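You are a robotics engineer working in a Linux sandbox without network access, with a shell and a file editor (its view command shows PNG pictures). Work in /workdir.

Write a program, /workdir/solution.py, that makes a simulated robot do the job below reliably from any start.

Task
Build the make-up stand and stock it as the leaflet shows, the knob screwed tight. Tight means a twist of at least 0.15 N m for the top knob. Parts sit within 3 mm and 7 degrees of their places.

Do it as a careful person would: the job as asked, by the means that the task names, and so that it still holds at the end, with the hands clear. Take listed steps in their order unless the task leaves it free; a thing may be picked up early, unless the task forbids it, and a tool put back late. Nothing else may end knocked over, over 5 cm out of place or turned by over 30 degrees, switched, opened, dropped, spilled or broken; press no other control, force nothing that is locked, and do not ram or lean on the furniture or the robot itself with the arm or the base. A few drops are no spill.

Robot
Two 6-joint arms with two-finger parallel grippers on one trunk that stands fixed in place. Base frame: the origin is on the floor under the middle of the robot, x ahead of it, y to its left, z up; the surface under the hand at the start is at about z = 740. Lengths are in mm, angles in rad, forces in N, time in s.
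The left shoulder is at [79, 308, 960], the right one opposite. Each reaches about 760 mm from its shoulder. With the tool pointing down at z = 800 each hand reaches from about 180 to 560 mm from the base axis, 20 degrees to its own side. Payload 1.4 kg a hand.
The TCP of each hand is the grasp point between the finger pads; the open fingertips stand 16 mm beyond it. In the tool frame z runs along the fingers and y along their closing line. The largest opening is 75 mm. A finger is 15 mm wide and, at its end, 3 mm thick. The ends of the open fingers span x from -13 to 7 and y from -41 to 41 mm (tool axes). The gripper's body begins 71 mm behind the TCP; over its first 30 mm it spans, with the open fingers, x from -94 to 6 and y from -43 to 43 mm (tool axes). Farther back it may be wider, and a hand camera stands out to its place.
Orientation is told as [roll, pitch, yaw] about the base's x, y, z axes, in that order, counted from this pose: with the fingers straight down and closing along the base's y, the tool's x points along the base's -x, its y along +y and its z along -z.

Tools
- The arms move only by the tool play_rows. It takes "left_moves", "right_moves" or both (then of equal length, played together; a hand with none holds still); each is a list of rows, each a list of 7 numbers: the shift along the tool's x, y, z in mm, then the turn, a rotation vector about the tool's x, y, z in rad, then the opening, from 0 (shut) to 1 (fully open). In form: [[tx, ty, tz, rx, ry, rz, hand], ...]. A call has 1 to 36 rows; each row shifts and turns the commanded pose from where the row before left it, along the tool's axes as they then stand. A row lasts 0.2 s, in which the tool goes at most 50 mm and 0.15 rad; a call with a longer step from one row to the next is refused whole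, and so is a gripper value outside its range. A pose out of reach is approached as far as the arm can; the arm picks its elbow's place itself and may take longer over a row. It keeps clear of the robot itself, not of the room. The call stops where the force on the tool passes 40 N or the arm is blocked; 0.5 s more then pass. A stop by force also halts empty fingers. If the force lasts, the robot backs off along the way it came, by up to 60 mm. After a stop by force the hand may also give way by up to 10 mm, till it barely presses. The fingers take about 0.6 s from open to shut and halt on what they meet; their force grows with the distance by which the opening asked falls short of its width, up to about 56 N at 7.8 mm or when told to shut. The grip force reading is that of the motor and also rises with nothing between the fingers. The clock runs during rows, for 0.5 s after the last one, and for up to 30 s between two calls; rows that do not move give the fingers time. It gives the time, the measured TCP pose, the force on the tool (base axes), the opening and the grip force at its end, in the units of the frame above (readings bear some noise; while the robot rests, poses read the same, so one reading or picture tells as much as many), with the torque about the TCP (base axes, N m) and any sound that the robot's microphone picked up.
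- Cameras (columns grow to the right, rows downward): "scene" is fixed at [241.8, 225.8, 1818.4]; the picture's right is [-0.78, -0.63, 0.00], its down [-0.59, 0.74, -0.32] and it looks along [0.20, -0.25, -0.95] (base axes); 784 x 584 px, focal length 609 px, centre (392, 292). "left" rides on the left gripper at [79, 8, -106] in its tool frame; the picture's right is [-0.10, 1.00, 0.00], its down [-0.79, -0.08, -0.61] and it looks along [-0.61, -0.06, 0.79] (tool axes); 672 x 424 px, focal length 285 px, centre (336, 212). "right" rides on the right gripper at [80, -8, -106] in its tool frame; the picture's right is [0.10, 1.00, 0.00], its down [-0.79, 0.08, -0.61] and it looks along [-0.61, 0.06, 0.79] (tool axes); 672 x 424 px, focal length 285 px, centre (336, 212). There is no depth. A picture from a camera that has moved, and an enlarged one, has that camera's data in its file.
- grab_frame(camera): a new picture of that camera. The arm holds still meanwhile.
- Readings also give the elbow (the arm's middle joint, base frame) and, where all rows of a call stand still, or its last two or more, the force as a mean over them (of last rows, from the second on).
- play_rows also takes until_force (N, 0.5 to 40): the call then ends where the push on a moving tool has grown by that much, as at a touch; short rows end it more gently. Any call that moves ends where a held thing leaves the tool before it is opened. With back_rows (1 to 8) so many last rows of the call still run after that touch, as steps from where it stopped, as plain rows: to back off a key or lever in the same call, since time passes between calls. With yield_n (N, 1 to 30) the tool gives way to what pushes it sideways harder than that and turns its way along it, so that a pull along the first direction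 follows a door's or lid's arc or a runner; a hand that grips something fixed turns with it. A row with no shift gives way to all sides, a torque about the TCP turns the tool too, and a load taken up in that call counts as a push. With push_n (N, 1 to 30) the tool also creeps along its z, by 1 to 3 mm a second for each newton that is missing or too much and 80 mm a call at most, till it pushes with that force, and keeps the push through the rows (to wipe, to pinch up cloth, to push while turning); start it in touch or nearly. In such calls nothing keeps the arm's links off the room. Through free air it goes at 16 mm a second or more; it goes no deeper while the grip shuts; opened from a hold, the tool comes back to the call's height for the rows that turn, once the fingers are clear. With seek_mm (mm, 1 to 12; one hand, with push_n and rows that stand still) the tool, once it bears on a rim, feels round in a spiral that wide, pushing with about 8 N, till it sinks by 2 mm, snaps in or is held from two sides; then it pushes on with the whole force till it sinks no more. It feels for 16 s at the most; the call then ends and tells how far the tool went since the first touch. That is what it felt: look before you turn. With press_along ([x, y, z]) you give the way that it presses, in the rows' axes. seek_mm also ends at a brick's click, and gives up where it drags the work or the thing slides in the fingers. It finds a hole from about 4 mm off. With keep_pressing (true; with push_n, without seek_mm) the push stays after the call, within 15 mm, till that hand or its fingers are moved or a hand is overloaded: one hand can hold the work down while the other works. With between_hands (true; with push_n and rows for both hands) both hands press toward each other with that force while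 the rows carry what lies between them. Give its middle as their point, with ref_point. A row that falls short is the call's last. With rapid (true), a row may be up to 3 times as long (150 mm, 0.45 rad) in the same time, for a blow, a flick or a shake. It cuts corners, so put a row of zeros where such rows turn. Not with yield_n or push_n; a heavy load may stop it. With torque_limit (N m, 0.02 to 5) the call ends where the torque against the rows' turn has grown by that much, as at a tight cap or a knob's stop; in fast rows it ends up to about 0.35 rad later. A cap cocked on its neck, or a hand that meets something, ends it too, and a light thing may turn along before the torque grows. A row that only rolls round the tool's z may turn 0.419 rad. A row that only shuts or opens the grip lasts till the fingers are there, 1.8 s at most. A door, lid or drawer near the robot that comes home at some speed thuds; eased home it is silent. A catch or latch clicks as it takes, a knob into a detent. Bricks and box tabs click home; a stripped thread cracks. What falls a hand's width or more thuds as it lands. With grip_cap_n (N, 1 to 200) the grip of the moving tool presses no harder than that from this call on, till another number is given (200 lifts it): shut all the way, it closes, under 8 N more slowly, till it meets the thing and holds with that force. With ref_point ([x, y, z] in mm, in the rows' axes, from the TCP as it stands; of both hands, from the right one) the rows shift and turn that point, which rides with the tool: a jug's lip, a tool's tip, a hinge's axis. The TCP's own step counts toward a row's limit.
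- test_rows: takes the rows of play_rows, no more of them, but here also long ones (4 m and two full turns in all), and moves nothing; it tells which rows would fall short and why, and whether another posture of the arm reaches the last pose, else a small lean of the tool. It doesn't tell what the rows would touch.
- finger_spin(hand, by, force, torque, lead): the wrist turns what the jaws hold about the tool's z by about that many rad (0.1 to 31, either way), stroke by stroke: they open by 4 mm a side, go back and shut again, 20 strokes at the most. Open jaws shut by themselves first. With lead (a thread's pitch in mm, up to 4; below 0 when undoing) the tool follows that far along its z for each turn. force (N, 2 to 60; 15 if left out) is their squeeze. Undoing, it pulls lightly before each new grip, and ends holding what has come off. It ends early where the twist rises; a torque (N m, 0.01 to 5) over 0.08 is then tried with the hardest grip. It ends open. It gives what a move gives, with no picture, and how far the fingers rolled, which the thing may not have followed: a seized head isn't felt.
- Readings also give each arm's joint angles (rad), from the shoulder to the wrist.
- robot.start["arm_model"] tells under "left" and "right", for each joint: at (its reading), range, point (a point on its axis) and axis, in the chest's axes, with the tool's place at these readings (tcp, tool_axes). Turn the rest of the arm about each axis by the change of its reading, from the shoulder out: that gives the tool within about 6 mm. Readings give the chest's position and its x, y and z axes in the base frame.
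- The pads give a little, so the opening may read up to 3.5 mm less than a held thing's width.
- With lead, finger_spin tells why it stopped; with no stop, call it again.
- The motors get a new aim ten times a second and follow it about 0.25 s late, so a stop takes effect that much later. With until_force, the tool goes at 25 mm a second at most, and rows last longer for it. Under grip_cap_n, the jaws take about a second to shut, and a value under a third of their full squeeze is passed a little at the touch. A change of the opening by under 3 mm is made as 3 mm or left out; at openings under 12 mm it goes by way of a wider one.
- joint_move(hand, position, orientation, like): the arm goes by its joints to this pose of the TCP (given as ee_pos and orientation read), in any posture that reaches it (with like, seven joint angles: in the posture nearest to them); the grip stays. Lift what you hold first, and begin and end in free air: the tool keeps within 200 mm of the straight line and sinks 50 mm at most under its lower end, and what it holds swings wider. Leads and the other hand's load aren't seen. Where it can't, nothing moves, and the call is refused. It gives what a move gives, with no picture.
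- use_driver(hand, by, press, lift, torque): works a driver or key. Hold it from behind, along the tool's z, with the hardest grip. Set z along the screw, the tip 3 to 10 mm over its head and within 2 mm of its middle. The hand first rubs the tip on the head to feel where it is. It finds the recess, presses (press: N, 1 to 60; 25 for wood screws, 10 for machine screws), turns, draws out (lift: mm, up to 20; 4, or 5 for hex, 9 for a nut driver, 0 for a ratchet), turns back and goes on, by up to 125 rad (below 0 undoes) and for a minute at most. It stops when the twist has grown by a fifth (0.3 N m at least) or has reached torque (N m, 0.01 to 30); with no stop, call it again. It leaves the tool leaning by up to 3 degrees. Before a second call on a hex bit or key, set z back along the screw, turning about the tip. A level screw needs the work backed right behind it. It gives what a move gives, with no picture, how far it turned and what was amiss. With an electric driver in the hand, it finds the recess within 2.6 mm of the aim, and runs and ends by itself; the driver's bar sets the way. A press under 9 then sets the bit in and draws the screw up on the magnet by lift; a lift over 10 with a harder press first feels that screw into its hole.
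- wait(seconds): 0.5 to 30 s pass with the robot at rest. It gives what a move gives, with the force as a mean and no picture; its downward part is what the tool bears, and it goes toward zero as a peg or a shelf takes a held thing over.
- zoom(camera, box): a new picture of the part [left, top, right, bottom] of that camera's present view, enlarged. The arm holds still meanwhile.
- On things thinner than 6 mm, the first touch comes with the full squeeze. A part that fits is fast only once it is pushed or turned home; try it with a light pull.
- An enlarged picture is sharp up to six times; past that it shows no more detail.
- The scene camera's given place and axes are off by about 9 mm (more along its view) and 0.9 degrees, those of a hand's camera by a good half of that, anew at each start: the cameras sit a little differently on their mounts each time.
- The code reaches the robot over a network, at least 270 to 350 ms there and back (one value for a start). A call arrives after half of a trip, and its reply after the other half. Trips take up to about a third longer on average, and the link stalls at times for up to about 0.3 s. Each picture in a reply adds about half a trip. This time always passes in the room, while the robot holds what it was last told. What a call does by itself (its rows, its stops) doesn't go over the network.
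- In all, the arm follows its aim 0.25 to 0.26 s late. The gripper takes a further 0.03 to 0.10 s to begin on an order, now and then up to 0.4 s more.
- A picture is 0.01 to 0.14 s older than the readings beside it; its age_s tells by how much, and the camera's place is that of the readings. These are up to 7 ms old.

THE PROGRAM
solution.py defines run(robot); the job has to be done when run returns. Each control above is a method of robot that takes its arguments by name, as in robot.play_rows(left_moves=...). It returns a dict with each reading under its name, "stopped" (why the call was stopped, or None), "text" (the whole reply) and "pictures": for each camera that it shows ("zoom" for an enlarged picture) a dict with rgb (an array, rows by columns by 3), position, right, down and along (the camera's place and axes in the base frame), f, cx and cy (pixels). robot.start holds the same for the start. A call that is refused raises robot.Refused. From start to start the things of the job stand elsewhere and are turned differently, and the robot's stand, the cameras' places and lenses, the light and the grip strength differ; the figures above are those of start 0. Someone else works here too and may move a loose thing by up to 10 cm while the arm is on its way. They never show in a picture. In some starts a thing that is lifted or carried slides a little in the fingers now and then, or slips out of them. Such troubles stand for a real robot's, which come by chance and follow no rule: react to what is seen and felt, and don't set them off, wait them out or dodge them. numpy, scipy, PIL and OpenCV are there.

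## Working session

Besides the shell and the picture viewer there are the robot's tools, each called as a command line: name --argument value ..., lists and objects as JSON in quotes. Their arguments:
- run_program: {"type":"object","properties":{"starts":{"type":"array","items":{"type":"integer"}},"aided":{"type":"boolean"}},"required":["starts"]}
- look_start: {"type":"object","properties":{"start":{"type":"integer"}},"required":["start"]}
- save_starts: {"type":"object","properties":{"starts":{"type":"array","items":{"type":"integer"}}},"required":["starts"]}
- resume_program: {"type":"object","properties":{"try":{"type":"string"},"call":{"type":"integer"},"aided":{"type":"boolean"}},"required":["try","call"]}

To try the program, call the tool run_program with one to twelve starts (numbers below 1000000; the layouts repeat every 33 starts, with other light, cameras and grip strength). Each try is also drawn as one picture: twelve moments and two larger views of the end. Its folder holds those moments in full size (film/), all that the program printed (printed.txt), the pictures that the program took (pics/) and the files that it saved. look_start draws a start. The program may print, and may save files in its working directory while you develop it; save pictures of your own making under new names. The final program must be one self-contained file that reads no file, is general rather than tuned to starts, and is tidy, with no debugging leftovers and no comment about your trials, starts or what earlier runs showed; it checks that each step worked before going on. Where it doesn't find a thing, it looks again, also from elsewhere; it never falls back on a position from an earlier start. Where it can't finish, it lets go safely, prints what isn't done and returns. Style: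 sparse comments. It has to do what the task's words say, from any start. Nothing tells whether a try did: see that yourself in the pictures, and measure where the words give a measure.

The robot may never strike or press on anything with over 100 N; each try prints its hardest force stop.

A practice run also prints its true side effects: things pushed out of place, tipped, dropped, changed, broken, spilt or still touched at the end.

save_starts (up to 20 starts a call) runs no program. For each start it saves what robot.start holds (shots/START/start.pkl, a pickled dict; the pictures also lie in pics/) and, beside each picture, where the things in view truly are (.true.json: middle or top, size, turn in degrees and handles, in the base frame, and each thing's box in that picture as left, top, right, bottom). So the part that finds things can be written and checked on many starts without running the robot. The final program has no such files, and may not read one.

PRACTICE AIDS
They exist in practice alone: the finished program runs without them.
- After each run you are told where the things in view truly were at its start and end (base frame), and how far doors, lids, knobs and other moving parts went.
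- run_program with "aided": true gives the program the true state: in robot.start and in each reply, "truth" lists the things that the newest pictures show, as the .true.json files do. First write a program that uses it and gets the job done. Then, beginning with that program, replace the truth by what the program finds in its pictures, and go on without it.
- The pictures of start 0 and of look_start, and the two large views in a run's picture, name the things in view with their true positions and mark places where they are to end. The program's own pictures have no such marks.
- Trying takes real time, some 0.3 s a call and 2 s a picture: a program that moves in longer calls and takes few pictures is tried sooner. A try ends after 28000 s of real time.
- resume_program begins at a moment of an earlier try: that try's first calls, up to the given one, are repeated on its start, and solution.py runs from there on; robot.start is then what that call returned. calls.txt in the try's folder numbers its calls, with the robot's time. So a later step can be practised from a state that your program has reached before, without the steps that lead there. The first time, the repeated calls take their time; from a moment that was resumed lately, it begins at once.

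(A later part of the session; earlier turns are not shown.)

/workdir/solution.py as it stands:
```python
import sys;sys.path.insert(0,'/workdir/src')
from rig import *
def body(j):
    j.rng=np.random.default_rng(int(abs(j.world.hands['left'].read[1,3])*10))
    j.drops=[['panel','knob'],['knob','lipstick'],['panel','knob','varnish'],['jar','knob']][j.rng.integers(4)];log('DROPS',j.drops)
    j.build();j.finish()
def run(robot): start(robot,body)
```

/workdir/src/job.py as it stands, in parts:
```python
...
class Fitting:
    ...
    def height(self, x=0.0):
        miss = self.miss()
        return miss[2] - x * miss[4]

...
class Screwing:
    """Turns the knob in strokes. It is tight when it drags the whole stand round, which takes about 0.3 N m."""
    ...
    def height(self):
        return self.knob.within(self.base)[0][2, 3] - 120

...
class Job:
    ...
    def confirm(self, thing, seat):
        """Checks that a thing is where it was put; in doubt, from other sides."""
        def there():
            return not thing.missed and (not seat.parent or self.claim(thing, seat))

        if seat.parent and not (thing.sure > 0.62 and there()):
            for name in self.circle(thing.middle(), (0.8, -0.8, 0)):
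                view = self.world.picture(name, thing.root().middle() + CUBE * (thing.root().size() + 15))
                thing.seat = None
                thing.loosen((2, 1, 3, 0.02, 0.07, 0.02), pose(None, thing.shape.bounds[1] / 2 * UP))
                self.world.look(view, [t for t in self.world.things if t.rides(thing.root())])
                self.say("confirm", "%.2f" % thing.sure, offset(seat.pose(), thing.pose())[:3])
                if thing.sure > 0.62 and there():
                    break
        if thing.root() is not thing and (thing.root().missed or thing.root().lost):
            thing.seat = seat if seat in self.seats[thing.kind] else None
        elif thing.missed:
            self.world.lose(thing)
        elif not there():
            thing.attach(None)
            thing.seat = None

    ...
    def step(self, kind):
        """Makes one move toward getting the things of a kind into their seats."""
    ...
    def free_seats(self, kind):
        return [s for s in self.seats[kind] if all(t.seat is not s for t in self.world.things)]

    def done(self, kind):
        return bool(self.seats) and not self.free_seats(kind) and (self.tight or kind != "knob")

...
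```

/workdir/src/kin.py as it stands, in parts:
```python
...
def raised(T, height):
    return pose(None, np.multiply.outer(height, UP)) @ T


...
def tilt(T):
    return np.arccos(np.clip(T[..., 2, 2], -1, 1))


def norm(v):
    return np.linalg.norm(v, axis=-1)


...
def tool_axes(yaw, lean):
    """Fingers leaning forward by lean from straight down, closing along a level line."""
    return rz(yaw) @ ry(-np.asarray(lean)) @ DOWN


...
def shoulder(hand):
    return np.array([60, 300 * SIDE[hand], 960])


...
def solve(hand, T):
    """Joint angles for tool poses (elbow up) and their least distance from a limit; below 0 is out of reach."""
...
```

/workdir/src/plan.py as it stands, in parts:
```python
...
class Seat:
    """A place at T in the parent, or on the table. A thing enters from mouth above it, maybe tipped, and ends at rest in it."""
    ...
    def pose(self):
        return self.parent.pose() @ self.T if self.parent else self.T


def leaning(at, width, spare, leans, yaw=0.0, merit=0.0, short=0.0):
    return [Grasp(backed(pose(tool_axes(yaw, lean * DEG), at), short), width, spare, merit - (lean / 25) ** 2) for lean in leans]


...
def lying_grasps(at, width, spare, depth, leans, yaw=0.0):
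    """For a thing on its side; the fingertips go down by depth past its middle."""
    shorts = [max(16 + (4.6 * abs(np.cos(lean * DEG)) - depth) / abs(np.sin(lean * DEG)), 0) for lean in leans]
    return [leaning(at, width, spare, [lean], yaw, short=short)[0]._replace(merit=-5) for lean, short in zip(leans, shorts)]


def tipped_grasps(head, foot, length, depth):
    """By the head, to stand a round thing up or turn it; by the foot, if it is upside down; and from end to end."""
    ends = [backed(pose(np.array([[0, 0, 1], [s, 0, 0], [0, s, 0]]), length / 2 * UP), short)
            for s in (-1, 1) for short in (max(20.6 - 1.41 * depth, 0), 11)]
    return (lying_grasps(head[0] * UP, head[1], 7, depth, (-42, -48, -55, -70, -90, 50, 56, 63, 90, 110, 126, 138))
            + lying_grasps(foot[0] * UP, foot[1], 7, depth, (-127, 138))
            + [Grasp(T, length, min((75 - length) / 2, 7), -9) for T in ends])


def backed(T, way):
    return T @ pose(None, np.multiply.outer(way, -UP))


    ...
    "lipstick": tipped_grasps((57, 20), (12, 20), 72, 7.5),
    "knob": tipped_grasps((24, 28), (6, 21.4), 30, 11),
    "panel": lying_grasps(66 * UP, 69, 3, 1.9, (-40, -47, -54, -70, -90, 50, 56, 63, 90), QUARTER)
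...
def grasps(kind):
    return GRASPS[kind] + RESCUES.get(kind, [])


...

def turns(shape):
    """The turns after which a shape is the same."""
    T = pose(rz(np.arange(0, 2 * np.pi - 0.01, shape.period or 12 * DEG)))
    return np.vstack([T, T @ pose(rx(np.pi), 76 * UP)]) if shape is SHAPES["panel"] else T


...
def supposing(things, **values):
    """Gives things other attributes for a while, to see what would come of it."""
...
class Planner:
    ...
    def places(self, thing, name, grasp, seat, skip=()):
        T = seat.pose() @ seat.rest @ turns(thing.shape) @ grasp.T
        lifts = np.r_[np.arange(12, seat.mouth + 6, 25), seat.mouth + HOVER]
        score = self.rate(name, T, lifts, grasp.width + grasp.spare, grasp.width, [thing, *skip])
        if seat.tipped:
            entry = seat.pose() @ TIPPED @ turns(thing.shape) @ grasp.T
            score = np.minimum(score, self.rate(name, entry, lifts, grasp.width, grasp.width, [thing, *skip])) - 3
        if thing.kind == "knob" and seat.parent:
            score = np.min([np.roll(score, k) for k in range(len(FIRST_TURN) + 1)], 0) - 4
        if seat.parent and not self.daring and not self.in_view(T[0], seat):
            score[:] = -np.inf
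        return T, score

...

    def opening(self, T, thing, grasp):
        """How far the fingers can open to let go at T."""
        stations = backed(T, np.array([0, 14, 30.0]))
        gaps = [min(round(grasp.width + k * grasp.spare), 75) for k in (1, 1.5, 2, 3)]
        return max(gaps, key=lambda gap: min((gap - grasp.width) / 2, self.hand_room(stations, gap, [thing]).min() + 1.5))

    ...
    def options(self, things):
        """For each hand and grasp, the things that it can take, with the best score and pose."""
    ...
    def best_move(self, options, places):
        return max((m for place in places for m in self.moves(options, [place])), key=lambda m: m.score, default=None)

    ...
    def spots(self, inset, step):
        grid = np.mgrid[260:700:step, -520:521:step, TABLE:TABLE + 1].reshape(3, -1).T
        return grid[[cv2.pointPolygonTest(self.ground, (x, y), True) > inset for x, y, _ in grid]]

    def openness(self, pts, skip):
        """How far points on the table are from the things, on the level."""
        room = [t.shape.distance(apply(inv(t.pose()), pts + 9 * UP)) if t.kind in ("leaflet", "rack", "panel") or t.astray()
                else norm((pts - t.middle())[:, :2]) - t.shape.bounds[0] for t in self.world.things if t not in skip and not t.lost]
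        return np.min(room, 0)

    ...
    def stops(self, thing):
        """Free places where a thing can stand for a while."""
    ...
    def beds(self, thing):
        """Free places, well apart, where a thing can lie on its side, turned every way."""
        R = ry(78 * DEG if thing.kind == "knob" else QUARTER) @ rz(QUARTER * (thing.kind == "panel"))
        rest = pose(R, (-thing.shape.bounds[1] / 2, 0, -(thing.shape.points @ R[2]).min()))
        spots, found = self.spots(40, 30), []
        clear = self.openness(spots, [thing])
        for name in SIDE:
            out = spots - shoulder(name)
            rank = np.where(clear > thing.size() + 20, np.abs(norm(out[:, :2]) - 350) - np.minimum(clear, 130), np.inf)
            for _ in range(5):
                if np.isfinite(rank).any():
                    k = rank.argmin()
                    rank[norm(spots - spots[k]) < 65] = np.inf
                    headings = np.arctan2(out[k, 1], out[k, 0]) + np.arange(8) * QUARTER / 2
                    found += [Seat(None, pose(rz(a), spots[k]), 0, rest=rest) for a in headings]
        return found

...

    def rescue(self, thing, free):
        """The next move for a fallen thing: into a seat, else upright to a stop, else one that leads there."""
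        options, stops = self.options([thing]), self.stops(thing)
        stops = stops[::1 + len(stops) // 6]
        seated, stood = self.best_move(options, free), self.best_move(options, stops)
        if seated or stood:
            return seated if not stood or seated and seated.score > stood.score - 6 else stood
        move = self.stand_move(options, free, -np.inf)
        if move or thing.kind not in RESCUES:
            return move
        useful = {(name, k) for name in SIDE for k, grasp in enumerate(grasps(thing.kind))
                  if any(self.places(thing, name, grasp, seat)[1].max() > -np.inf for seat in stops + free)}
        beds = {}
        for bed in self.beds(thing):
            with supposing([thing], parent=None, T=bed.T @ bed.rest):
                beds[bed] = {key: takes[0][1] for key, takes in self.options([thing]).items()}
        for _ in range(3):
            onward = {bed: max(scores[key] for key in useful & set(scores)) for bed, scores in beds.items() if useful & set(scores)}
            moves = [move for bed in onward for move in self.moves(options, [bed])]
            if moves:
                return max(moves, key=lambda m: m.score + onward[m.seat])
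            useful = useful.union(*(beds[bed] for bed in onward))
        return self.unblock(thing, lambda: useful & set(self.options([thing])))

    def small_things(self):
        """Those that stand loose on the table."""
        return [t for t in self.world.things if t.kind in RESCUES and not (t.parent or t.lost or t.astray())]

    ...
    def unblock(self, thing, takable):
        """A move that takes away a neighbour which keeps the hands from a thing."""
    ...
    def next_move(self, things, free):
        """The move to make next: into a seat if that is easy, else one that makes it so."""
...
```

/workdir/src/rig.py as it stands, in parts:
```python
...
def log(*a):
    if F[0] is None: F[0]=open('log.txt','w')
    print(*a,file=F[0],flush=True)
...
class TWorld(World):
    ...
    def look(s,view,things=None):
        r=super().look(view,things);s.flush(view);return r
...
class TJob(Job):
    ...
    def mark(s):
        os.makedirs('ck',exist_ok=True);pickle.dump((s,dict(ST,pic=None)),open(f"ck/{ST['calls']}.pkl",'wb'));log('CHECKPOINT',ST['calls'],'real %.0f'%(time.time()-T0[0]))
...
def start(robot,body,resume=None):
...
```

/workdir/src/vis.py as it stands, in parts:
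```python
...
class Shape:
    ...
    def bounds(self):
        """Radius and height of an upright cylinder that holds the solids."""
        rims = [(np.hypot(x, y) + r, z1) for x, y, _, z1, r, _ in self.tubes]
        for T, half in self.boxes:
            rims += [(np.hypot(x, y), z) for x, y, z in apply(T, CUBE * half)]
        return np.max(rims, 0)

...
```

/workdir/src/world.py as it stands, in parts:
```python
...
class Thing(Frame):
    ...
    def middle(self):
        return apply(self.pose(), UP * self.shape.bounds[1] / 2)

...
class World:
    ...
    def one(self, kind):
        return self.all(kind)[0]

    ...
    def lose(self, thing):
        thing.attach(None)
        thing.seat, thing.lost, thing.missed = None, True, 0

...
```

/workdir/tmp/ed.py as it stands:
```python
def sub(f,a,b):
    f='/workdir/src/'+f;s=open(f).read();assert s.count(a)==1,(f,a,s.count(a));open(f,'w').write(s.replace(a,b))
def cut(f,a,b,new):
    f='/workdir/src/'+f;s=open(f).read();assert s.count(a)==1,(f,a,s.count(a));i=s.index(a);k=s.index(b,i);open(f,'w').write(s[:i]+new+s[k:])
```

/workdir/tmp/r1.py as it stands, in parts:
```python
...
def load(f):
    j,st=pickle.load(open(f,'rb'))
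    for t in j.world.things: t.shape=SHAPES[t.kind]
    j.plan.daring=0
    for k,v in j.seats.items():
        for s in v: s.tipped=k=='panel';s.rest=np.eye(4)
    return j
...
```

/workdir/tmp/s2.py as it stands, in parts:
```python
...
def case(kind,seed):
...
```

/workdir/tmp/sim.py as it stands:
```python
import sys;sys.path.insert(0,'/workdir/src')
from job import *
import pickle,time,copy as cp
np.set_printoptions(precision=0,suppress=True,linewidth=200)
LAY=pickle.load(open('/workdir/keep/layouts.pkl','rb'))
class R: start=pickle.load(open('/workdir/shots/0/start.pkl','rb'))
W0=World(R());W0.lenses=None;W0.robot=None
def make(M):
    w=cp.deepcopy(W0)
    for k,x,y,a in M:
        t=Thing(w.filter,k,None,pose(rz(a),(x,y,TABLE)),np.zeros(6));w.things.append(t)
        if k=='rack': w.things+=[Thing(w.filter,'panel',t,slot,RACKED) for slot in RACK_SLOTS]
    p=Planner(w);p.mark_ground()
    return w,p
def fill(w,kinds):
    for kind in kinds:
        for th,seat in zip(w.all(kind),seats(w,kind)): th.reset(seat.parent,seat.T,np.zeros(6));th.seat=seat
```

```bash
cd /workdir; cat > tmp/u1.py <<'E'
from r1 import *
for n in (116,140,163):
    j=load(f'/workdir/runs/042_start66/ck/{n}.pkl');p=j.plan;p.failed=[]
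    th=[t for t in j.world.all('panel') if t.seat is None and not t.lost]
    m=p.next_move(th,j.free_seats('panel'))
    hold=inv(m.thing.pose())@m.pick
    print(n,m.thing.kind,m.score,p.places(m.thing,m.hand,m.grasp,m.seat)[1],p.places(m.thing,m.hand,m.grasp._replace(T=hold),m.seat)[1],np.degrees(tilt(hold@inv(m.grasp.T))))
for run,n in (('75',406),):
    j=load(f'/workdir/runs/042_start{run}/ck/{n}.pkl');k=j.world.one('knob');print(k.middle(),np.degrees(tilt(k.pose())))
E
OMP_NUM_THREADS=1 PYTHONPATH=tmp python tmp/u1.py; for s in 75 81 83; do ls runs/042_start$s/ck | sort -n | tail -5 | tr '\n' ' '; grep -E "^##.*(DROP|found|TROUBLE)" runs/042_start$s/log.txt | tail -6| cut -c1-120; done
```

```text
320.pkl 358.pkl 388.pkl 397.pkl 406.pkl ## c368 t707 DROP knob [ 499.  -235.7  883.1]
## c371 t711 TROUBLE practice drop
## c383 t730 found knob [ 513.4 -169.4  755. ] 179.99654688433256
## c391 t774 TROUBLE it is out of reach
## c400 t817 TROUBLE it is out of reach
## c409 t859 TROUBLE it is out of reach
395.pkl 428.pkl 458.pkl 467.pkl 476.pkl ## c438 t809 DROP knob [ 491.8 -117.   856.3]
## c441 t813 TROUBLE practice drop
## c453 t834 found knob [537.3 -74.5 755. ] 179.99653426606739
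## c461 t883 TROUBLE it is out of reach
## c470 t930 TROUBLE it is out of reach
## c479 t977 TROUBLE it is out of reach
368.pkl 402.pkl 434.pkl 443.pkl 452.pkl ## c413 t816 DROP knob [ 624.9 -290.5  876. ]
## c416 t821 TROUBLE practice drop
## c429 t841 found knob [ 559.9 -303.3  755. ] 179.99721036192693
## c437 t889 TROUBLE it is out of reach
## c446 t935 TROUBLE it is out of reach
## c455 t980 TROUBLE it is out of reachTraceback (most recent call last):
  File "/workdir/tmp/u1.py", line 1, in <module>
    from r1 import *
  File "/workdir/tmp/r1.py", line 2, in <module>
    from rig import *
  File "/workdir/src/rig.py", line 3, in <module>
    import job as J
  File "/workdir/src/job.py", line 4, in <module>
    from arm import *
  File "/workdir/src/arm.py", line 3, in <module>
    from plan import *
  File "/workdir/src/plan.py", line 3, in <module>
    from world import *
  File "/workdir/src/world.py", line 1, in <module>
    from shapes import *
  File "/workdir/src/shapes.py", line 1, in <module>
    from vis import *
  File "/workdir/src/vis.py", line 5, in <module>
    import cv2
ModuleNotFoundError: No module named 'cv2'
```

```bash
cd /workdir; echo $PYTHONPATH; OMP_NUM_THREADS=1 python tmp/u1.py; cat tmp/ed.py tmp/build.py
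```

```text
116 panel 12.892043509035744 [-inf  6.1 -inf -inf] [-inf -inf -inf -inf] 179.9999886412804
140 panel 18.87875718818151 [-inf  9.9 -inf -inf] [-inf -inf -inf -inf] 179.99998286061367
163 panel 18.974789388467055 [-inf  9.9 -inf -inf] [-inf -inf -inf -inf] 179.99997468737516
[ 513.6 -169.7  755. ] 179.99448817262598
def sub(f,a,b):
    f='/workdir/src/'+f;s=open(f).read();assert s.count(a)==1,(f,a,s.count(a));open(f,'w').write(s.replace(a,b))
def cut(f,a,b,new):
    f='/workdir/src/'+f;s=open(f).read();assert s.count(a)==1,(f,a,s.count(a));i=s.index(a);k=s.index(b,i);open(f,'w').write(s[:i]+new+s[k:])
"""Joins src/*.py into one self-contained file."""
import ast,re,sys
SRC='/workdir/src/'
out=sys.argv[1] if len(sys.argv)>1 else '/workdir/solution.py'
HEAD='''"""Builds the make-up stand, screws its knob tight and stocks it."""
from collections import Counter, namedtuple
from contextlib import contextmanager, suppress
from copy import copy
from functools import cached_property, lru_cache
from itertools import islice, permutations

import cv2
import numpy as np
from scipy.spatial.transform import Rotation as Rot
'''
TITLES={'kin':'Poses and the arms\' kinematics','vis':'Fitting shapes to pictures','shapes':'The things and the gripper',
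        'world':'Keeping track of everything','plan':'Grasps and ways','arm':'Moving an arm','job':'The job'}
TAIL='''def run(robot):
    job = Job(robot)
    try:
        job.build()
    except Exception as trouble:
        print("Gave up:", trouble)
        job.free_hands()
    job.finish()
'''
DEBUG=('say','mark','trace')
def strip(text):
    tree=ast.parse(text);lines=text.split('\n');drop=set()
    for n in ast.walk(tree):
        kill=False
        if isinstance(n,(ast.Import,ast.ImportFrom)): kill=True
        if isinstance(n,ast.FunctionDef) and n.name in DEBUG:
            kill=True;drop.add(n.end_lineno)
        if isinstance(n,ast.Expr) and isinstance(n.value,ast.Call) and isinstance(n.value.func,ast.Attribute) and n.value.func.attr in DEBUG: kill=True
        if kill: drop|=set(range(n.lineno-1,n.end_lineno))
    return '\n'.join(l for i,l in enumerate(lines) if i not in drop).strip('\n')
parts=[HEAD.rstrip('\n')]
for m,t in TITLES.items():
    parts.append('# ---- '+t+' ----\n\n'+strip(open(SRC+m+'.py').read()))
parts.append(TAIL)
text='\n\n\n'.join(parts)
tree=ast.parse(text)
open(out,'w').write(text)
names=[n.name for n in ast.walk(tree) if isinstance(n,(ast.FunctionDef,ast.ClassDef))]+[t.id for n in tree.body if isinstance(n,ast.Assign) for t in n.targets if isinstance(t,ast.Name)]
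for n in sorted(set(names)):
    if not n.startswith('__') and n!='run' and len(re.findall(r'\b'+n+r'\b',text))<2: print('unused',n)
top=[n.name for n in tree.body if isinstance(n,(ast.FunctionDef,ast.ClassDef))]+[t.id for n in tree.body if isinstance(n,ast.Assign) for t in n.targets if isinstance(t,ast.Name)]
print('dups',[n for n in set(top) if top.count(n)>1])
L=text.split('\n');print(len(L),'lines; long:',[i+1 for i,l in enumerate(L) if len(l)>135])
```

```bash
cd /workdir; cp -r src src_v10; cat > tmp/e1.py <<'E'
from ed import *
cut('plan.py','        if seat.parent and not self.daring and not self.in_view','    def opening','''        if seat.parent and not self.daring:
            score[(T @ self.world.hands["left"].eye.T)[:, 2, 3] < seat.pose()[2, 3]] = -np.inf  # the camera has to see into it
        return T, score

''')
sub('plan.py','''            + lying_grasps(foot[0] * UP, foot[1], 7, depth, (-127, 138))
''','''            + [g._replace(merit=-5) for g in leaning(foot[0] * UP, foot[1], 7, (-123, -131, -140, -149, 140, 152), short=9)]
''')
sub('plan.py','tipped_grasps((24, 28), (6, 21.4), 30, 11)','tipped_grasps((24, 28), (5, 21.4), 30, 11)')
sub('plan.py','''def turns(shape):''','''def on_side(thing, slope=None):
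    """The pose in which a thing lies on the table, or touches it at a given slope."""
    R = ry(slope or (78 * DEG if thing.kind == "knob" else QUARTER)) @ rz(QUARTER * (thing.kind == "panel"))
    return pose(R, (-thing.shape.bounds[1] / 2, 0, -(thing.shape.points @ R[2]).min()))


def turns(shape):''')
cut('plan.py','        """Free places, well apart, where','        spots, found = self.spots(40, 30), []','''        """Free places, well apart, where a thing can lie on its side, turned every way. One that is upside down topples there."""
        rest = on_side(thing, 108 * DEG * (tilt(thing.pose()) > 150 * DEG and thing.kind != "panel"))
''')
sub('plan.py','with supposing([thing], parent=None, T=bed.T @ bed.rest):','with supposing([thing], parent=None, T=bed.T @ on_side(thing)):')
E
python tmp/e1.py
cat > tmp/u2.py <<'E'
import s2
from s2 import *
def upside(t,xy,a,spin=0.): return pose(rz(a)@ry(np.pi),np.r_[xy,TABLE+t.shape.bounds[1]])
s2.lying=upside
def play(w,p,t,free,n=8):
    o=[]
    for _ in range(n):
        for p.daring in(0,10,20):
            m=p.next_move([t],free)
            if m: break
        if not m: return False,o
        lab='F' if any(m.seat is f for f in free) else 'S' if m.thing.kind=='base' else 'o' if m.thing is not t else 'b' if tilt(m.seat.rest)>1 else 'u'
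        o.append(lab+'!'*bool(p.daring)+'%.0f/%.0f'%(np.degrees(np.pi-tilt(m.grasp.T)),m.score))
        if lab=='F': return True,o
        m.thing.parent,m.thing.T=m.seat.parent,m.seat.T@(on_side(t) if lab=='b' else m.seat.rest)
    return False,o
if __name__=='__main__':
  kind=sys.argv[1]
  for seed in range(int(sys.argv[2]),int(sys.argv[3])):
    s,w,p,t,free=case(kind,seed);t0=time.time();mid=t.middle();b=w.one('base')
    info=f"{kind} {seed} L{s} at {mid[:2]} stand {norm((mid-b.middle())[:2]):.0f} open {p.openness(mid[None]*(1,1,0)+TABLE*UP,[t])[0]:.0f} far {min(norm((mid-shoulder(n))[:2]) for n in SIDE):.0f}"
    ok,o=play(w,p,t,free);print('OK ' if ok else 'BAD',info,' '.join(o),'%.0fs'%(time.time()-t0),flush=True)
E
export OMP_NUM_THREADS=1; python tmp/u1.py; (timeout 400 python tmp/u2.py knob 0 10 > tmp/a.txt 2>&1 &  timeout 400 python tmp/u2.py knob 10 20 > tmp/b.txt 2>&1; wait); cat tmp/a.txt tmp/b.txt
```

```text
116 panel 12.892043509035744 [-inf  6.1 -inf -inf] [-inf -inf  6.1 -inf] 179.9999886412804
140 panel 18.87875718818151 [-inf  9.9 -inf -inf] [-inf -inf  9.9 -inf] 179.99998286061367
163 panel 18.974789388467055 [-inf  9.9 -inf -inf] [-inf -inf  9.9 -inf] 179.99997468737516
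[ 513.6 -169.7  755. ] 179.99448817262598
OK  knob 0 L18 at [ 670. -154.] stand 285 open 154 far 628 b131/28 F63/26 16s
OK  knob 1 L9 at [ 488. -115.] stand 115 open 27 far 466 b152/30 F63/26 21s
OK  knob 2 L18 at [511. -89.] stand 192 open 46 far 497 b131/31 F63/26 17s
OK  knob 3 L15 at [ 437. -162.] stand 267 open 45 far 401 b152/30 F63/26 22s
OK  knob 4 L14 at [ 622. -351.] stand 423 open 139 far 565 b131/32 u42/24 F25/32 20s
OK  knob 5 L14 at [593. -88.] stand 173 open 85 far 573 b131/31 u42/24 F25/32 20s
OK  knob 6 L9 at [ 494. -246.] stand 246 open 78 far 437 b152/31 F63/26 20s
BAD knob 7 L19 at [ 425. -311.] stand 366 open 17 far 365  57s
OK  knob 8 L14 at [ 520. -201.] stand 253 open 81 far 470 b152/31 F63/26 22s
OK  knob 9 L9 at [ 456. -170.] stand 173 open 85 far 417 b131/31 u42/24 F25/31 23s
OK  knob 10 L15 at [ 482. -159.] stand 259 open 35 far 445 b131/29 F63/26 22s
OK  knob 11 L1 at [398. -87.] stand 165 open 77 far 399 b131/31 u42/24 F25/32 21s
OK  knob 12 L13 at [ 342. -234.] stand 292 open 85 far 289 b131/32 F50/26 24s
OK  knob 13 L18 at [ 648. -115.] stand 240 open 152 far 617 b131/28 F63/26 16s
OK  knob 14 L1 at [437. -47.] stand 110 open 22 far 454 b131/29 F63/26 19s
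OK  knob 15 L19 at [431. -78.] stand 140 open 48 far 433 b131/31 u42/24 F34/31 20s
OK  knob 16 L11 at [ 397. -438.] stand 390 open 46 far 364 b152/31 F63/26 19s
OK  knob 17 L14 at [ 507. -272.] stand 322 open 16 far 448 b140/26 u42/24 F25/32 20s
OK  knob 18 L18 at [654. -40.] stand 180 open 91 far 649 b131/28 F63/26 17s
OK  knob 19 L13 at [ 388. -240.] stand 294 open 68 far 333 b131/32 F50/26 24s
```

```bash
cd /workdir; cat > tmp/u3.py <<'E'
from u2 import *
s,w,p,t,free=case('knob',7)
print(sorted((round(norm((o.middle()-t.middle())[:2])),o.kind) for o in w.things if o is not t)[:7])
print(p.options([t]).keys())
near=sorted(p.small_things(),key=lambda o:norm(o.middle()-t.middle()))[:6]
for k in range(1,7):
    with supposing(near[:k],lost=True): print(k,list(p.options([t])))
print([ (o.kind,o.middle()[:2],len(p.options([o])),len(p.stops(o))) for o in near])
E
export OMP_NUM_THREADS=1; (timeout 300 python tmp/u2.py jar 0 8 > tmp/b.txt 2>&1 & python tmp/u3.py; wait); cat tmp/b.txt
```

```text
[(27, 'lipstick'), (61, 'lipstick'), (66, 'varnish'), (100, 'lipstick'), (163, 'varnish'), (179, 'lipstick'), (318, 'panel')]
dict_keys([('right', 27)])
1 [('right', 24), ('right', 25), ('right', 26), ('right', 27), ('right', 28), ('right', 29)]
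2 [('right', 24), ('right', 25), ('right', 26), ('right', 27), ('right', 28), ('right', 29)]
3 [('left', 24), ('right', 24), ('right', 25), ('right', 26), ('right', 27), ('right', 28), ('right', 29)]
4 [('left', 24), ('right', 24), ('right', 25), ('right', 26), ('right', 27), ('right', 28), ('right', 29)]
5 [('left', 24), ('right', 24), ('right', 25), ('right', 26), ('right', 27), ('right', 28), ('right', 29)]
6 [('left', 24), ('right', 24), ('right', 25), ('right', 26), ('right', 27), ('right', 28), ('right', 29)]
[('lipstick', array([ 398., -315.]), 17, 16), ('lipstick', array([ 481., -335.]), 12, 16), ('varnish', array([ 388., -255.]), 20, 16), ('lipstick', array([ 525., -312.]), 12, 16), ('varnish', array([ 587., -320.]), 12, 16), ('lipstick', array([ 411., -132.]), 22, 16)]
OK  jar 0 L18 at [458. 219.] stand 144 open 56 far 406 b131/31 u42/27 F49/29 18s
OK  jar 1 L9 at [401. 362.] stand 373 open 24 far 347 b131/30 F42/25 16s
OK  jar 2 L18 at [634. 187.] stand 127 open 39 far 585 b123/30 u42/27 F49/29 16s
OK  jar 3 L15 at [343. 284.] stand 236 open 103 far 283 b152/31 F63/28 20s
OK  jar 4 L14 at [425. -51.] stand 120 open 32 far 442 b140/30 F63/28 20s
OK  jar 5 L14 at [384. -27.] stand 131 open 43 far 424 b131/32 F56/29 19s
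OK  jar 6 L9 at [366. 126.] stand 177 open 34 far 352 b123/30 F42/25 17s
OK  jar 7 L19 at [364. 196.] stand 193 open 64 far 321 b131/30 u42/27 F42/33 23s
```

```bash
cd /workdir; cat > tmp/e1.py <<'E'
from ed import *
sub('plan.py','''        useful = {(name, k) for name in SIDE for k, grasp in enumerate(grasps(thing.kind))
                  if any(self.places(thing, name, grasp, seat)[1].max() > -np.inf for seat in stops + free)}
        beds = {}
''','''        useful, beds = self.serving(thing, stops + free), {}
''')
sub('plan.py','useful = useful.union(*(beds[bed] for bed in onward))','useful |= self.serving(thing, onward)')
sub('plan.py','''    def rescue(self''','''    def serving(self, thing, places):
        """The hands and grasps with which a thing can be put down at one of these places."""
        return {(name, k) for name in SIDE for k, grasp in enumerate(grasps(thing.kind))
                if any(self.places(thing, name, grasp, place)[1].max() > -np.inf for place in places)}

    def rescue(self''')
sub('plan.py','(-123, -131, -140, -149, 140, 152)','(-123, -131, -140, 140, 152)')
sub('job.py','''        elif thing.missed:
            self.world.lose(thing)
        elif not there''','''        elif thing.missed or tilt(seat.rest) > 100 * DEG:
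            self.world.lose(thing)
        elif not there''')
E
python tmp/e1.py; export OMP_NUM_THREADS=1; (timeout 500 python tmp/s2.py knob 0 14 > tmp/a.txt 2>&1 &  (timeout 200 python tmp/u2.py knob 7 8;  timeout 400 python tmp/s2.py panel 0 8) > tmp/b.txt 2>&1; wait); cat tmp/a.txt tmp/b.txt
```

```text
OK  knob 0 L18 at [ 670. -154.] stand 285 open 154 far 628 axis -23 b F 16s
OK  knob 1 L9 at [ 488. -115.] stand 115 open 27 far 466 axis 145 b F 20s
OK  knob 2 L18 at [511. -89.] stand 192 open 46 far 497 axis -98 b u F 16s
OK  knob 3 L15 at [ 437. -162.] stand 267 open 45 far 401 axis 156 b u F 22s
OK  knob 4 L14 at [ 622. -351.] stand 423 open 139 far 565 axis -164 u F 1s
OK  knob 5 L14 at [593. -88.] stand 173 open 85 far 573 axis 138 b F 22s
OK  knob 6 L9 at [ 494. -246.] stand 246 open 78 far 437 axis -54 F 1s
OK  knob 7 L19 at [ 425. -311.] stand 366 open 17 far 365 axis -46 o b F 61s
OK  knob 8 L14 at [ 520. -201.] stand 253 open 81 far 470 axis 141 u F 1s
OK  knob 9 L9 at [ 456. -170.] stand 173 open 85 far 417 axis -30 F 1s
OK  knob 10 L15 at [ 482. -159.] stand 259 open 35 far 445 axis 49 b F 24s
OK  knob 11 L1 at [398. -87.] stand 165 open 77 far 399 axis -26 b F 22s
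OK  knob 12 L13 at [ 342. -234.] stand 292 open 85 far 289 axis -51 b F 25s
OK  knob 13 L18 at [ 648. -115.] stand 240 open 152 far 617 axis -19 b F 16s
OK  knob 7 L19 at [ 425. -311.] stand 366 open 17 far 365 o15/38 b152/30 F63/26 56s
BAD panel 0 L18 at [545. 363.] stand 263 open 45 far 489 axis -1  11s
OK  panel 1 L9 at [486. 175.] stand 175 open 87 far 444 axis -89 u S F 3s
BAD panel 2 L18 at [633. 200.] stand 136 open 48 far 582 axis 68  20s
OK  panel 3 L15 at [458. 354.] stand 256 open 67 far 402 axis 156 F 0s
OK  panel 4 L14 at [420. 235.] stand 197 open 63 far 366 axis 63 b u F 9s
OK  panel 5 L14 at [528. 218.] stand 172 open 84 far 475 axis -56 b u F 9s
OK  panel 6 L9 at [399. 138.] stand 166 open 64 far 375 axis -117 u F 1s
OK  panel 7 L19 at [471. 203.] stand 155 open 67 far 422 axis 130 F 0s
```

```bash
cd /workdir; cat > tmp/u3.py <<'E'
from s2 import *
for seed in map(int,sys.argv[1:]):
    s,w,p,t,free=case('panel',seed)
    print(seed,t.middle(),'axis',np.degrees(np.arctan2(t.T[1,2],t.T[0,2])),sorted((round(norm((o.middle()-t.middle())[:2])),o.kind) for o in w.things if o is not t)[:8])
    G=grasps('panel');lab=lambda ks:[(n[0],round(np.degrees(np.pi-tilt(G[k].T))),k) for n,k in sorted(ks)]
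    print(' options',lab(p.options([t])))
    with supposing([o for o in w.things if o is not t],lost=True): print(' alone',lab(p.options([t])))
    print(' beds',len(p.beds(t)),'stops',len(p.stops(t)),'useful',lab(k for k in p.serving(t,p.stops(t)+free) if G[k[1]].width>60))
    print(' beds by',lab(p.serving(t,p.beds(t))))
E
export OMP_NUM_THREADS=1; (timeout 400 python tmp/s2.py panel 8 26 > tmp/b.txt 2>&1 & python tmp/u3.py 0 2; wait); grep -c OK tmp/b.txt; grep BAD tmp/b.txt
```

```text
0 [545. 363. 742.] axis -1.004423115884055 [(65, 'jar'), (143, 'jar'), (145, 'panel'), (145, 'rack'), (165, 'jar'), (216, 'panel'), (223, 'jar'), (255, 'panel')]
 options [('l', 54, 28), ('l', 70, 29), ('l', 90, 30)]
 alone [('l', 40, 26), ('l', 47, 27), ('l', 54, 28), ('l', 70, 29), ('l', 90, 30)]
 beds 32 stops 3 useful [('l', 15, 21), ('l', 25, 22), ('l', 33, 23), ('l', 40, 24), ('l', 47, 25), ('l', 50, 31), ('l', 56, 32), ('l', 63, 33), ('l', 0, 37), ('r', 40, 26), ('r', 47, 27), ('r', 54, 28), ('r', 50, 31), ('r', 56, 32), ('r', 63, 33)]
 beds by [('l', 40, 26), ('l', 47, 27), ('l', 54, 28), ('l', 70, 29), ('l', 90, 30), ('l', 90, 34), ('r', 70, 29)]
2 [633. 200. 742.] axis 67.64438641197724 [(119, 'panel'), (136, 'base'), (136, 'large tier'), (146, 'varnish'), (201, 'jar'), (220, 'jar'), (228, 'jar'), (228, 'varnish')]
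 options []
 alone []
 beds 32 stops 2 useful [('l', 15, 21), ('l', 25, 22), ('l', 33, 23), ('l', 40, 24), ('l', 47, 25), ('l', 50, 31), ('l', 56, 32), ('l', 63, 33), ('l', 0, 37), ('r', 40, 26), ('r', 47, 27), ('r', 54, 28), ('r', 70, 29), ('r', 50, 31), ('r', 56, 32), ('r', 63, 33)]
 beds by [('l', 40, 26), ('l', 47, 27), ('l', 54, 28), ('l', 70, 29), ('l', 90, 30), ('l', 90, 34), ('r', 70, 29)]
13
BAD panel 13 L18 at [557. 231.] stand 132 open 44 far 501 axis 1  12s
BAD panel 15 L19 at [490. 315.] stand 265 open 49 far 430 axis 7  21s
BAD panel 18 L18 at [646. 184.] stand 134 open 46 far 597 axis -128  18s
BAD panel 20 L18 at [527. 281.] stand 182 open 67 far 467 axis 36  14s
BAD panel 21 L5 at [528. 222.] stand 120 open 32 far 475 axis 0  43s
```

```bash
cd /workdir; cat > tmp/e1.py <<'E'
from ed import *
sub('plan.py','''        return self.unblock(thing, lambda: useful & set(self.options([thing])))
''','''        on_end = [Seat(None, bed.T, 0) for bed in beds if thing.kind == "panel" and tilt(thing.pose()) > 0.5]
        return self.best_move(options, on_end) or self.unblock(thing, lambda: useful & set(self.options([thing])))
''')
E
python tmp/e1.py; export OMP_NUM_THREADS=1; (for s in 0 13 15; do python tmp/s2.py panel $s $((s+1)); done > tmp/b.txt 2>&1 & for s in 20 21; do python tmp/s2.py panel $s $((s+1)); done; wait); cat tmp/b.txt
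```

```text
BAD panel 20 L18 at [527. 281.] stand 182 open 67 far 467 axis 36  14s
BAD panel 21 L5 at [528. 222.] stand 120 open 32 far 475 axis 0  41s
BAD panel 0 L18 at [545. 363.] stand 263 open 45 far 489 axis -1  12s
BAD panel 13 L18 at [557. 231.] stand 132 open 44 far 501 axis 1  11s
BAD panel 15 L19 at [490. 315.] stand 265 open 49 far 430 axis 7  21s
```

```bash
cd /workdir; cat > tmp/u4.py <<'E'
from sim import *
w,p=make(LAY[18])
for h,leans in((66,(-20,-30,-40,-47,-54)),(18,(-27,-34)),(18,(20,36,43,50))):
  for L in leans:
    row=[]
    for r in (200,250,300,350,400,450,500,550,600):
        az=np.arange(0,181,15)*DEG
        T=pose(tool_axes(az,L*DEG),(60+r,300,740+h));q,m=solve('left',np.array([T,backed(T,50),raised(T,28)]));ok=m.min(0)>.025
        row.append(f"{r}:"+''.join('#' if o else '.' for o in ok))
    print(h,L,' '.join(row))
E
python tmp/u4.py
```

```text
66 -20 200:##########... 250:#########.... 300:#########.... 350:..#######.... 400:....#####.... 450:.....####.... 500:.......##.... 550:........#.... 600:.............
66 -30 200:##########... 250:##########... 300:...######.... 350:....#####.... 400:.....####.... 450:......###.... 500:.......##.... 550:........#.... 600:.............
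66 -40 200:##########... 250:...#######... 300:....#####.... 350:.....####.... 400:......###.... 450:......###.... 500:.......##.... 550:........#.... 600:........#....
66 -47 200:...#######... 250:....######... 300:.....####.... 350:......###.... 400:......###.... 450:.......##.... 500:.......##.... 550:........#.... 600:.............
66 -54 200:....######... 250:.....#####... 300:......###.... 350:......###.... 400:......###.... 450:.......##.... 500:.......##.... 550:........#.... 600:.............
18 -27 200:##########... 250:##########... 300:#########.... 350:...######.... 400:....#####.... 450:.....####.... 500:......###.... 550:.......##.... 600:.............
18 -34 200:##########... 250:##########... 300:...######.... 350:....#####.... 400:.....####.... 450:......###.... 500:.......##.... 550:.......##.... 600:........#....
18 20 200:#######...... 250:#######...... 300:########..... 350:########..... 400:########..... 450:########..... 500:########..... 550:####......... 600:.............
18 36 200:...###....... 250:######....... 300:#######...... 350:#######...... 400:#######...... 450:#######...... 500:#######...... 550:######....... 600:####.........
18 43 200:...##........ 250:..####....... 300:######....... 350:######....... 400:#######...... 450:#######...... 500:######....... 550:######....... 600:####.........
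18 50 200:....#........ 250:...##........ 300:..####....... 350:######....... 400:######....... 450:######....... 500:######....... 550:######....... 600:#####........
```

```bash
cd /workdir; cat > tmp/u4.py <<'E'
from s2 import *
for seed in map(int,sys.argv[1:]):
    s,w,p,t,free=case('panel',seed);G=grasps('panel');op=p.options([t]);t0=time.time()
    sp=p.spots(40,30);cl=p.openness(sp,[t]);sp=sp[cl>45];print(seed,len(sp),[(n,k) for n,k in op])
    for n,k in op:
        if k>29 and k not in(31,32,33): continue
        good=[]
        for x in sp:
            for a in np.arange(0,180,15):
                sc=p.places(t,n,G[k],Seat(None,pose(rz(a*DEG),x),0))[1].max()
                if sc>-np.inf: good.append((round(sc),int(x[0]),int(x[1]),int(a),round(p.openness(x[None],[t])[0])))
        print('  ',n,k,len(good),sorted(good)[::-1][:4],'%.0fs'%(time.time()-t0))
E
export OMP_NUM_THREADS=1; (python tmp/u4.py 0 13 15 > tmp/b.txt 2>&1 & python tmp/u4.py 20 21; wait); cat tmp/b.txt
```

```text
20 27 [('left', 29), ('left', 30), ('left', 34)]
   left 29 0 [] 0s
21 62 []
0 27 [('left', 28), ('left', 29), ('left', 30)]
   left 28 7 [(15, 590, 230, 15, 51), (15, 560, 410, 165, 70), (15, 530, 410, 0, 52), (14, 560, 380, 165, 63)] 0s
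   left 29 0 [] 0s
13 27 [('left', 26), ('left', 27)]
   left 26 37 [(17, 560, 410, 30, 70), (17, 560, 380, 30, 63), (17, 560, 290, 15, 85), (17, 530, 410, 30, 52)] 0s
   left 27 32 [(17, 530, 410, 30, 52), (16, 590, 230, 15, 51), (16, 560, 410, 30, 70), (16, 560, 380, 165, 63)] 1s
15 38 [('left', 34)]
```

```bash
cd /workdir; cat > tmp/e1.py <<'E'
from ed import *
sub('plan.py','''        on_end = [Seat(None, bed.T, 0) for bed in beds if thing.kind == "panel" and tilt(thing.pose()) > 0.5]
        return self.best_move(options, on_end) or self.unblock''','''        return self.unblock''')
E
python tmp/e1.py; cat > solution.py <<'E'
import sys;sys.path.insert(0,'/workdir/src')
from rig import *
def body(j):
    j.drops=[]
    while not j.done('knob') and j.free_seats('knob'):
        j.mark();j.step('knob')
    s=Screwing(j);s.look(0.01);log('KNOB',s.height())
def run(robot): start(robot,body,('042_start75',388))
E
sed -n 386,390p runs/042_start75/calls.txt | cut -c1-150; grep -n "CHECKPOINT 388" -B3 -A3 runs/042_start75/log.txt | cut -c1-150
```

```text
386 738.3 s zoom
387 739.1 s zoom
388 740.0 s zoom
389 741.0 s zoom
390 774.2 s play_rows
555-  p155 scene f2125 lar:1.00/22/s0/d0.1 lar:1.00/22/s0/d0.1 sma:0.98/273/s3/d8.3 bas:0.96/23/s0/d0.8 kno:0.92/52/s0/d0.3 var:0.83/87/s1/d0.5 var:0.
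556-  p156 scene f1872 lar:0.95/21/s0/d0.0 lar:0.95/21/s0/d0.0 rac:0.95/64/s8/d4.5 sma:0.98/275/s2/d7.0 bas:0.92/24/s0/d0.6 kno:0.94/52/s0/d0.2 var:0.
557-  p157 scene f1632 rac:0.97/65/s6/d4.0 sma:0.98/165/s1/d2.4 bas:1.00/24/s0/d0.6 var:0.69/48/s0/d0.2
558:CHECKPOINT 388 real 1335
559-  p158 scene f1388 lar:0.95/21/s0/d0.4 lar:0.95/21/s0/d0.4 rac:0.94/65/s5/d3.2 sma:0.97/278/s1/d5.1 bas:0.92/24/s0/d0.7 kno:0.96/52/s0/d0.5 var:0.
560-  c390 t774 play r n11 [ 401.9 -184.5  951.4] F [-5.4 -2.5 -0.9] tz 0.04 gap 12.2 0.1  
561-  p159 right f285 lar:0.79/168/s1/d1.5 rac:0.82/113/s2/d2.0 sma:0.93/501/s1/d0.6 bas:0.92/26/s0/d0.2 kno:0.96/52/s1/d0.7 pan:0.68/22/s0/d0.3 pan:0
```

resume_program --try "042_start75" --call 388

```text
start 75: the program ran to its end; ended at 867 s after 53 calls; force stops 0; side effects: none; picture: runs/043_start75/film.png
truly, at the start (base frame, mm): large tier middle [543.0, 208.0, 750.0], turned -66.0 degrees; small tier middle [567.0, -218.0, 753.0], turned 36.0 degrees; divider panel middle [409.0, 379.0, 786.0], turned -68.0 degrees; night cream jar middle [619.0, 397.0, 759.0], turned -11.0 degrees; nail varnish bottle middle [365.0, -14.0, 774.0], turned 2.0 degrees; navy lipstick middle [460.0, -484.0, 776.0], turned 40.0 degrees; divider panel middle [445.0, 393.0, 786.0], turned -68.0 degrees; night cream jar middle [342.0, 355.0, 759.0], turned 34.0 degrees; nail varnish bottle middle [616.0, -15.0, 774.0], turned -11.0 degrees; navy lipstick middle [406.0, -441.0, 776.0], turned 116.0 degrees; divider panel middle [480.0, 407.0, 786.0], turned -68.0 degrees; night cream jar middle [340.0, -86.0, 759.0], turned -98.0 degrees; nail varnish bottle middle [364.0, -218.0, 774.0], turned 155.0 degrees; navy lipstick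 middle [349.0, -156.0, 776.0], turned 29.0 degrees; divider panel middle [515.0, 421.0, 786.0], turned -68.0 degrees; night cream jar middle [339.0, 79.0, 759.0], turned 88.0 degrees
truly, at the end (base frame, mm): large tier middle [469.0, 43.0, 764.0], turned -64.0 degrees; small tier middle [469.0, 43.0, 847.0], turned 27.0 degrees; divider panel middle [427.0, 22.0, 796.0], turned 27.0 degrees; nail varnish bottle middle [365.0, -14.0, 774.0], turned 2.0 degrees; navy lipstick middle [460.0, -484.0, 776.0], turned 40.0 degrees; night cream jar middle [416.0, 62.0, 777.0], turned -177.0 degrees; navy lipstick middle [406.0, -441.0, 776.0], turned 116.0 degrees; divider panel middle [513.0, 65.0, 796.0], turned 26.0 degrees; night cream jar middle [488.0, 96.0, 777.0], turned -160.0 degrees; nail varnish bottle middle [364.0, -218.0, 774.0], turned 155.0 degrees; navy lipstick middle [349.0, -156.0, 776.0], turned 29.0 degrees; nail varnish bottle middle [430.0, -312.0, 774.0], turned -136.0 degrees; navy lipstick middle [687.0, -371.0, 776.0], turned 73.0 degrees; top knob middle [469.0, 43.0, 882.0], turned -157.0 degrees; stand foot middle [469.0, 43.0, 806.0], turned -62.0 degrees; divider rack middle [461.0, 399.0, 751.0], turned -68.0 degrees
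missing [] seated 11 real 219 441 181
```

```bash
cd /workdir; grep -E "^##|KNOB|TROUBLE|Traceback" runs/043_start75/log.txt | cut -c1-150 | head -50
```

```text
## c389 t737 MOVE knob [ 513.7 -169.6] right lean 152 score 30 to [410. 230. 740.]
## c391 t766 seen True [0. 0. 0.]
## c394 t771 at grasp [ 1.4  0.7 -1.3] [-0.   0.   0.2]
## c395 t772 gap 20.5 of 21.4
## c399 t785 look True False [-6.3  0.6 14.2] [ 0.2  1.4 -0.3]
## c401 t788 look True False [-0.1 -1.1  3.1] [-0.1  1.1  0.3]
## c405 t794 put [ 6.5  0.7 -0.1] [ 0.4 -1.5 -0.1]
## c412 t809 examine 0.73/76 0.64/78 0.62/78 0.49/46 0.48/55 0.43/93 0.41/104 0.27/119
## c415 t814 examine 0.75/77 0.75/77 0.74/77 0.73/76 0.72/77 0.68/78 0.66/78 0.27/101
## c418 t821 examine 0.72/77 0.71/78 0.71/78 0.71/78 0.71/78 0.71/78 0.70/78 0.70/78
## c418 t821 found knob [409.5 230.3 754. ] 77.47300167500697
## c418 t821 MOVE knob [397.3 222.1] left lean 63 score 26 to [480.4  31.4 860. ]
## c420 t829 seen True [ 0.3 -0.4  0.3]
## c423 t834 at grasp [ 0.9  0.8 -0.3] [-0.1  0.1 -0.2]
## c424 t836 gap 28.1 of 28
## c428 t844 look True True [-2.4  6.4 19.8] [ 0.8  1.1 -0.6]
## c431 t849 look True True [-0.5 -2.2 17.4] [ 0.   0.1 -0.2]
## c434 t854 look True True [-0.4 -0.4 15.4] [-0.2 -0.  -0.1]
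## c437 t861 look True True [-0.2  0.1  7.4] [ -0.1   0.  -46.9]
## c440 t866 put [-0.4  0.1  7.3] [ -0.1   0.2 -46.9]
## c441 t866 knob h 7.29 [480.3  32.5] 25.9 twist 0.1
KNOB 7.293114545451203
```

```bash
cd /workdir; python tmp/build.py; cp -r src src_v11; cp solution.py tmp/built_v11.py; python -c "
import ast;ast.parse(open('/workdir/solution.py').read())"; python -m pyflakes solution.py 2>&1 | head; grep -nE "say|mark\(|trace|open\(|pickle|/workdir|truth" solution.py | head; grep -nE "#" solution.py | cut -c1-160; awk 'length>130{print FILENAME": "FNR": "length}' solution.py
```

```text
dups []
2651 lines; long: []
python3.13: No module named pyflakes
1085:        if not shape.rough and np.trace(S[:3, :3]) - way @ S[:3, :3] @ way > 250:
13:# ---- Poses and the arms' kinematics ----
157:# ---- Fitting shapes to pictures ----
163:# Ranges of brightness, red over green and green over blue.
588:# ---- The things and the gripper ----
749:# One finger, along the tool's z: thickness, and x of the back edge. The front edge stays near x = 7.
794:# For each link, rows of place and radius.
806:# ---- Keeping track of everything ----
984:# The colour that gives a fallen thing away, and how high up on it the middle of that colour lies.
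1082:            floor[5, 5] = min(0.03 + 0.25 * dot ** 2, 0.6) ** 2  # the post's turn shows only faintly
1336:# ---- Grasps and ways ----
1338:# T is the tool's pose in the thing's frame; the fingers open by spare on each side, and by half of it to let go.
1406:# More grasps, for things that have fallen.
1464:# Ways out of a place: straight up by so much, then to a point (outward, sideways, up).
1571:            score[(T @ self.world.hands["left"].eye.T)[:, 2, 3] < seat.pose()[2, 3]] = -np.inf  # the camera has to see into it
1875:# ---- Moving an arm ----
1979:# ---- The job ----
solution.py: 1095: 132
solution.py: 1267: 131
solution.py: 1629: 132
solution.py: 1748: 132
solution.py: 1922: 132
```

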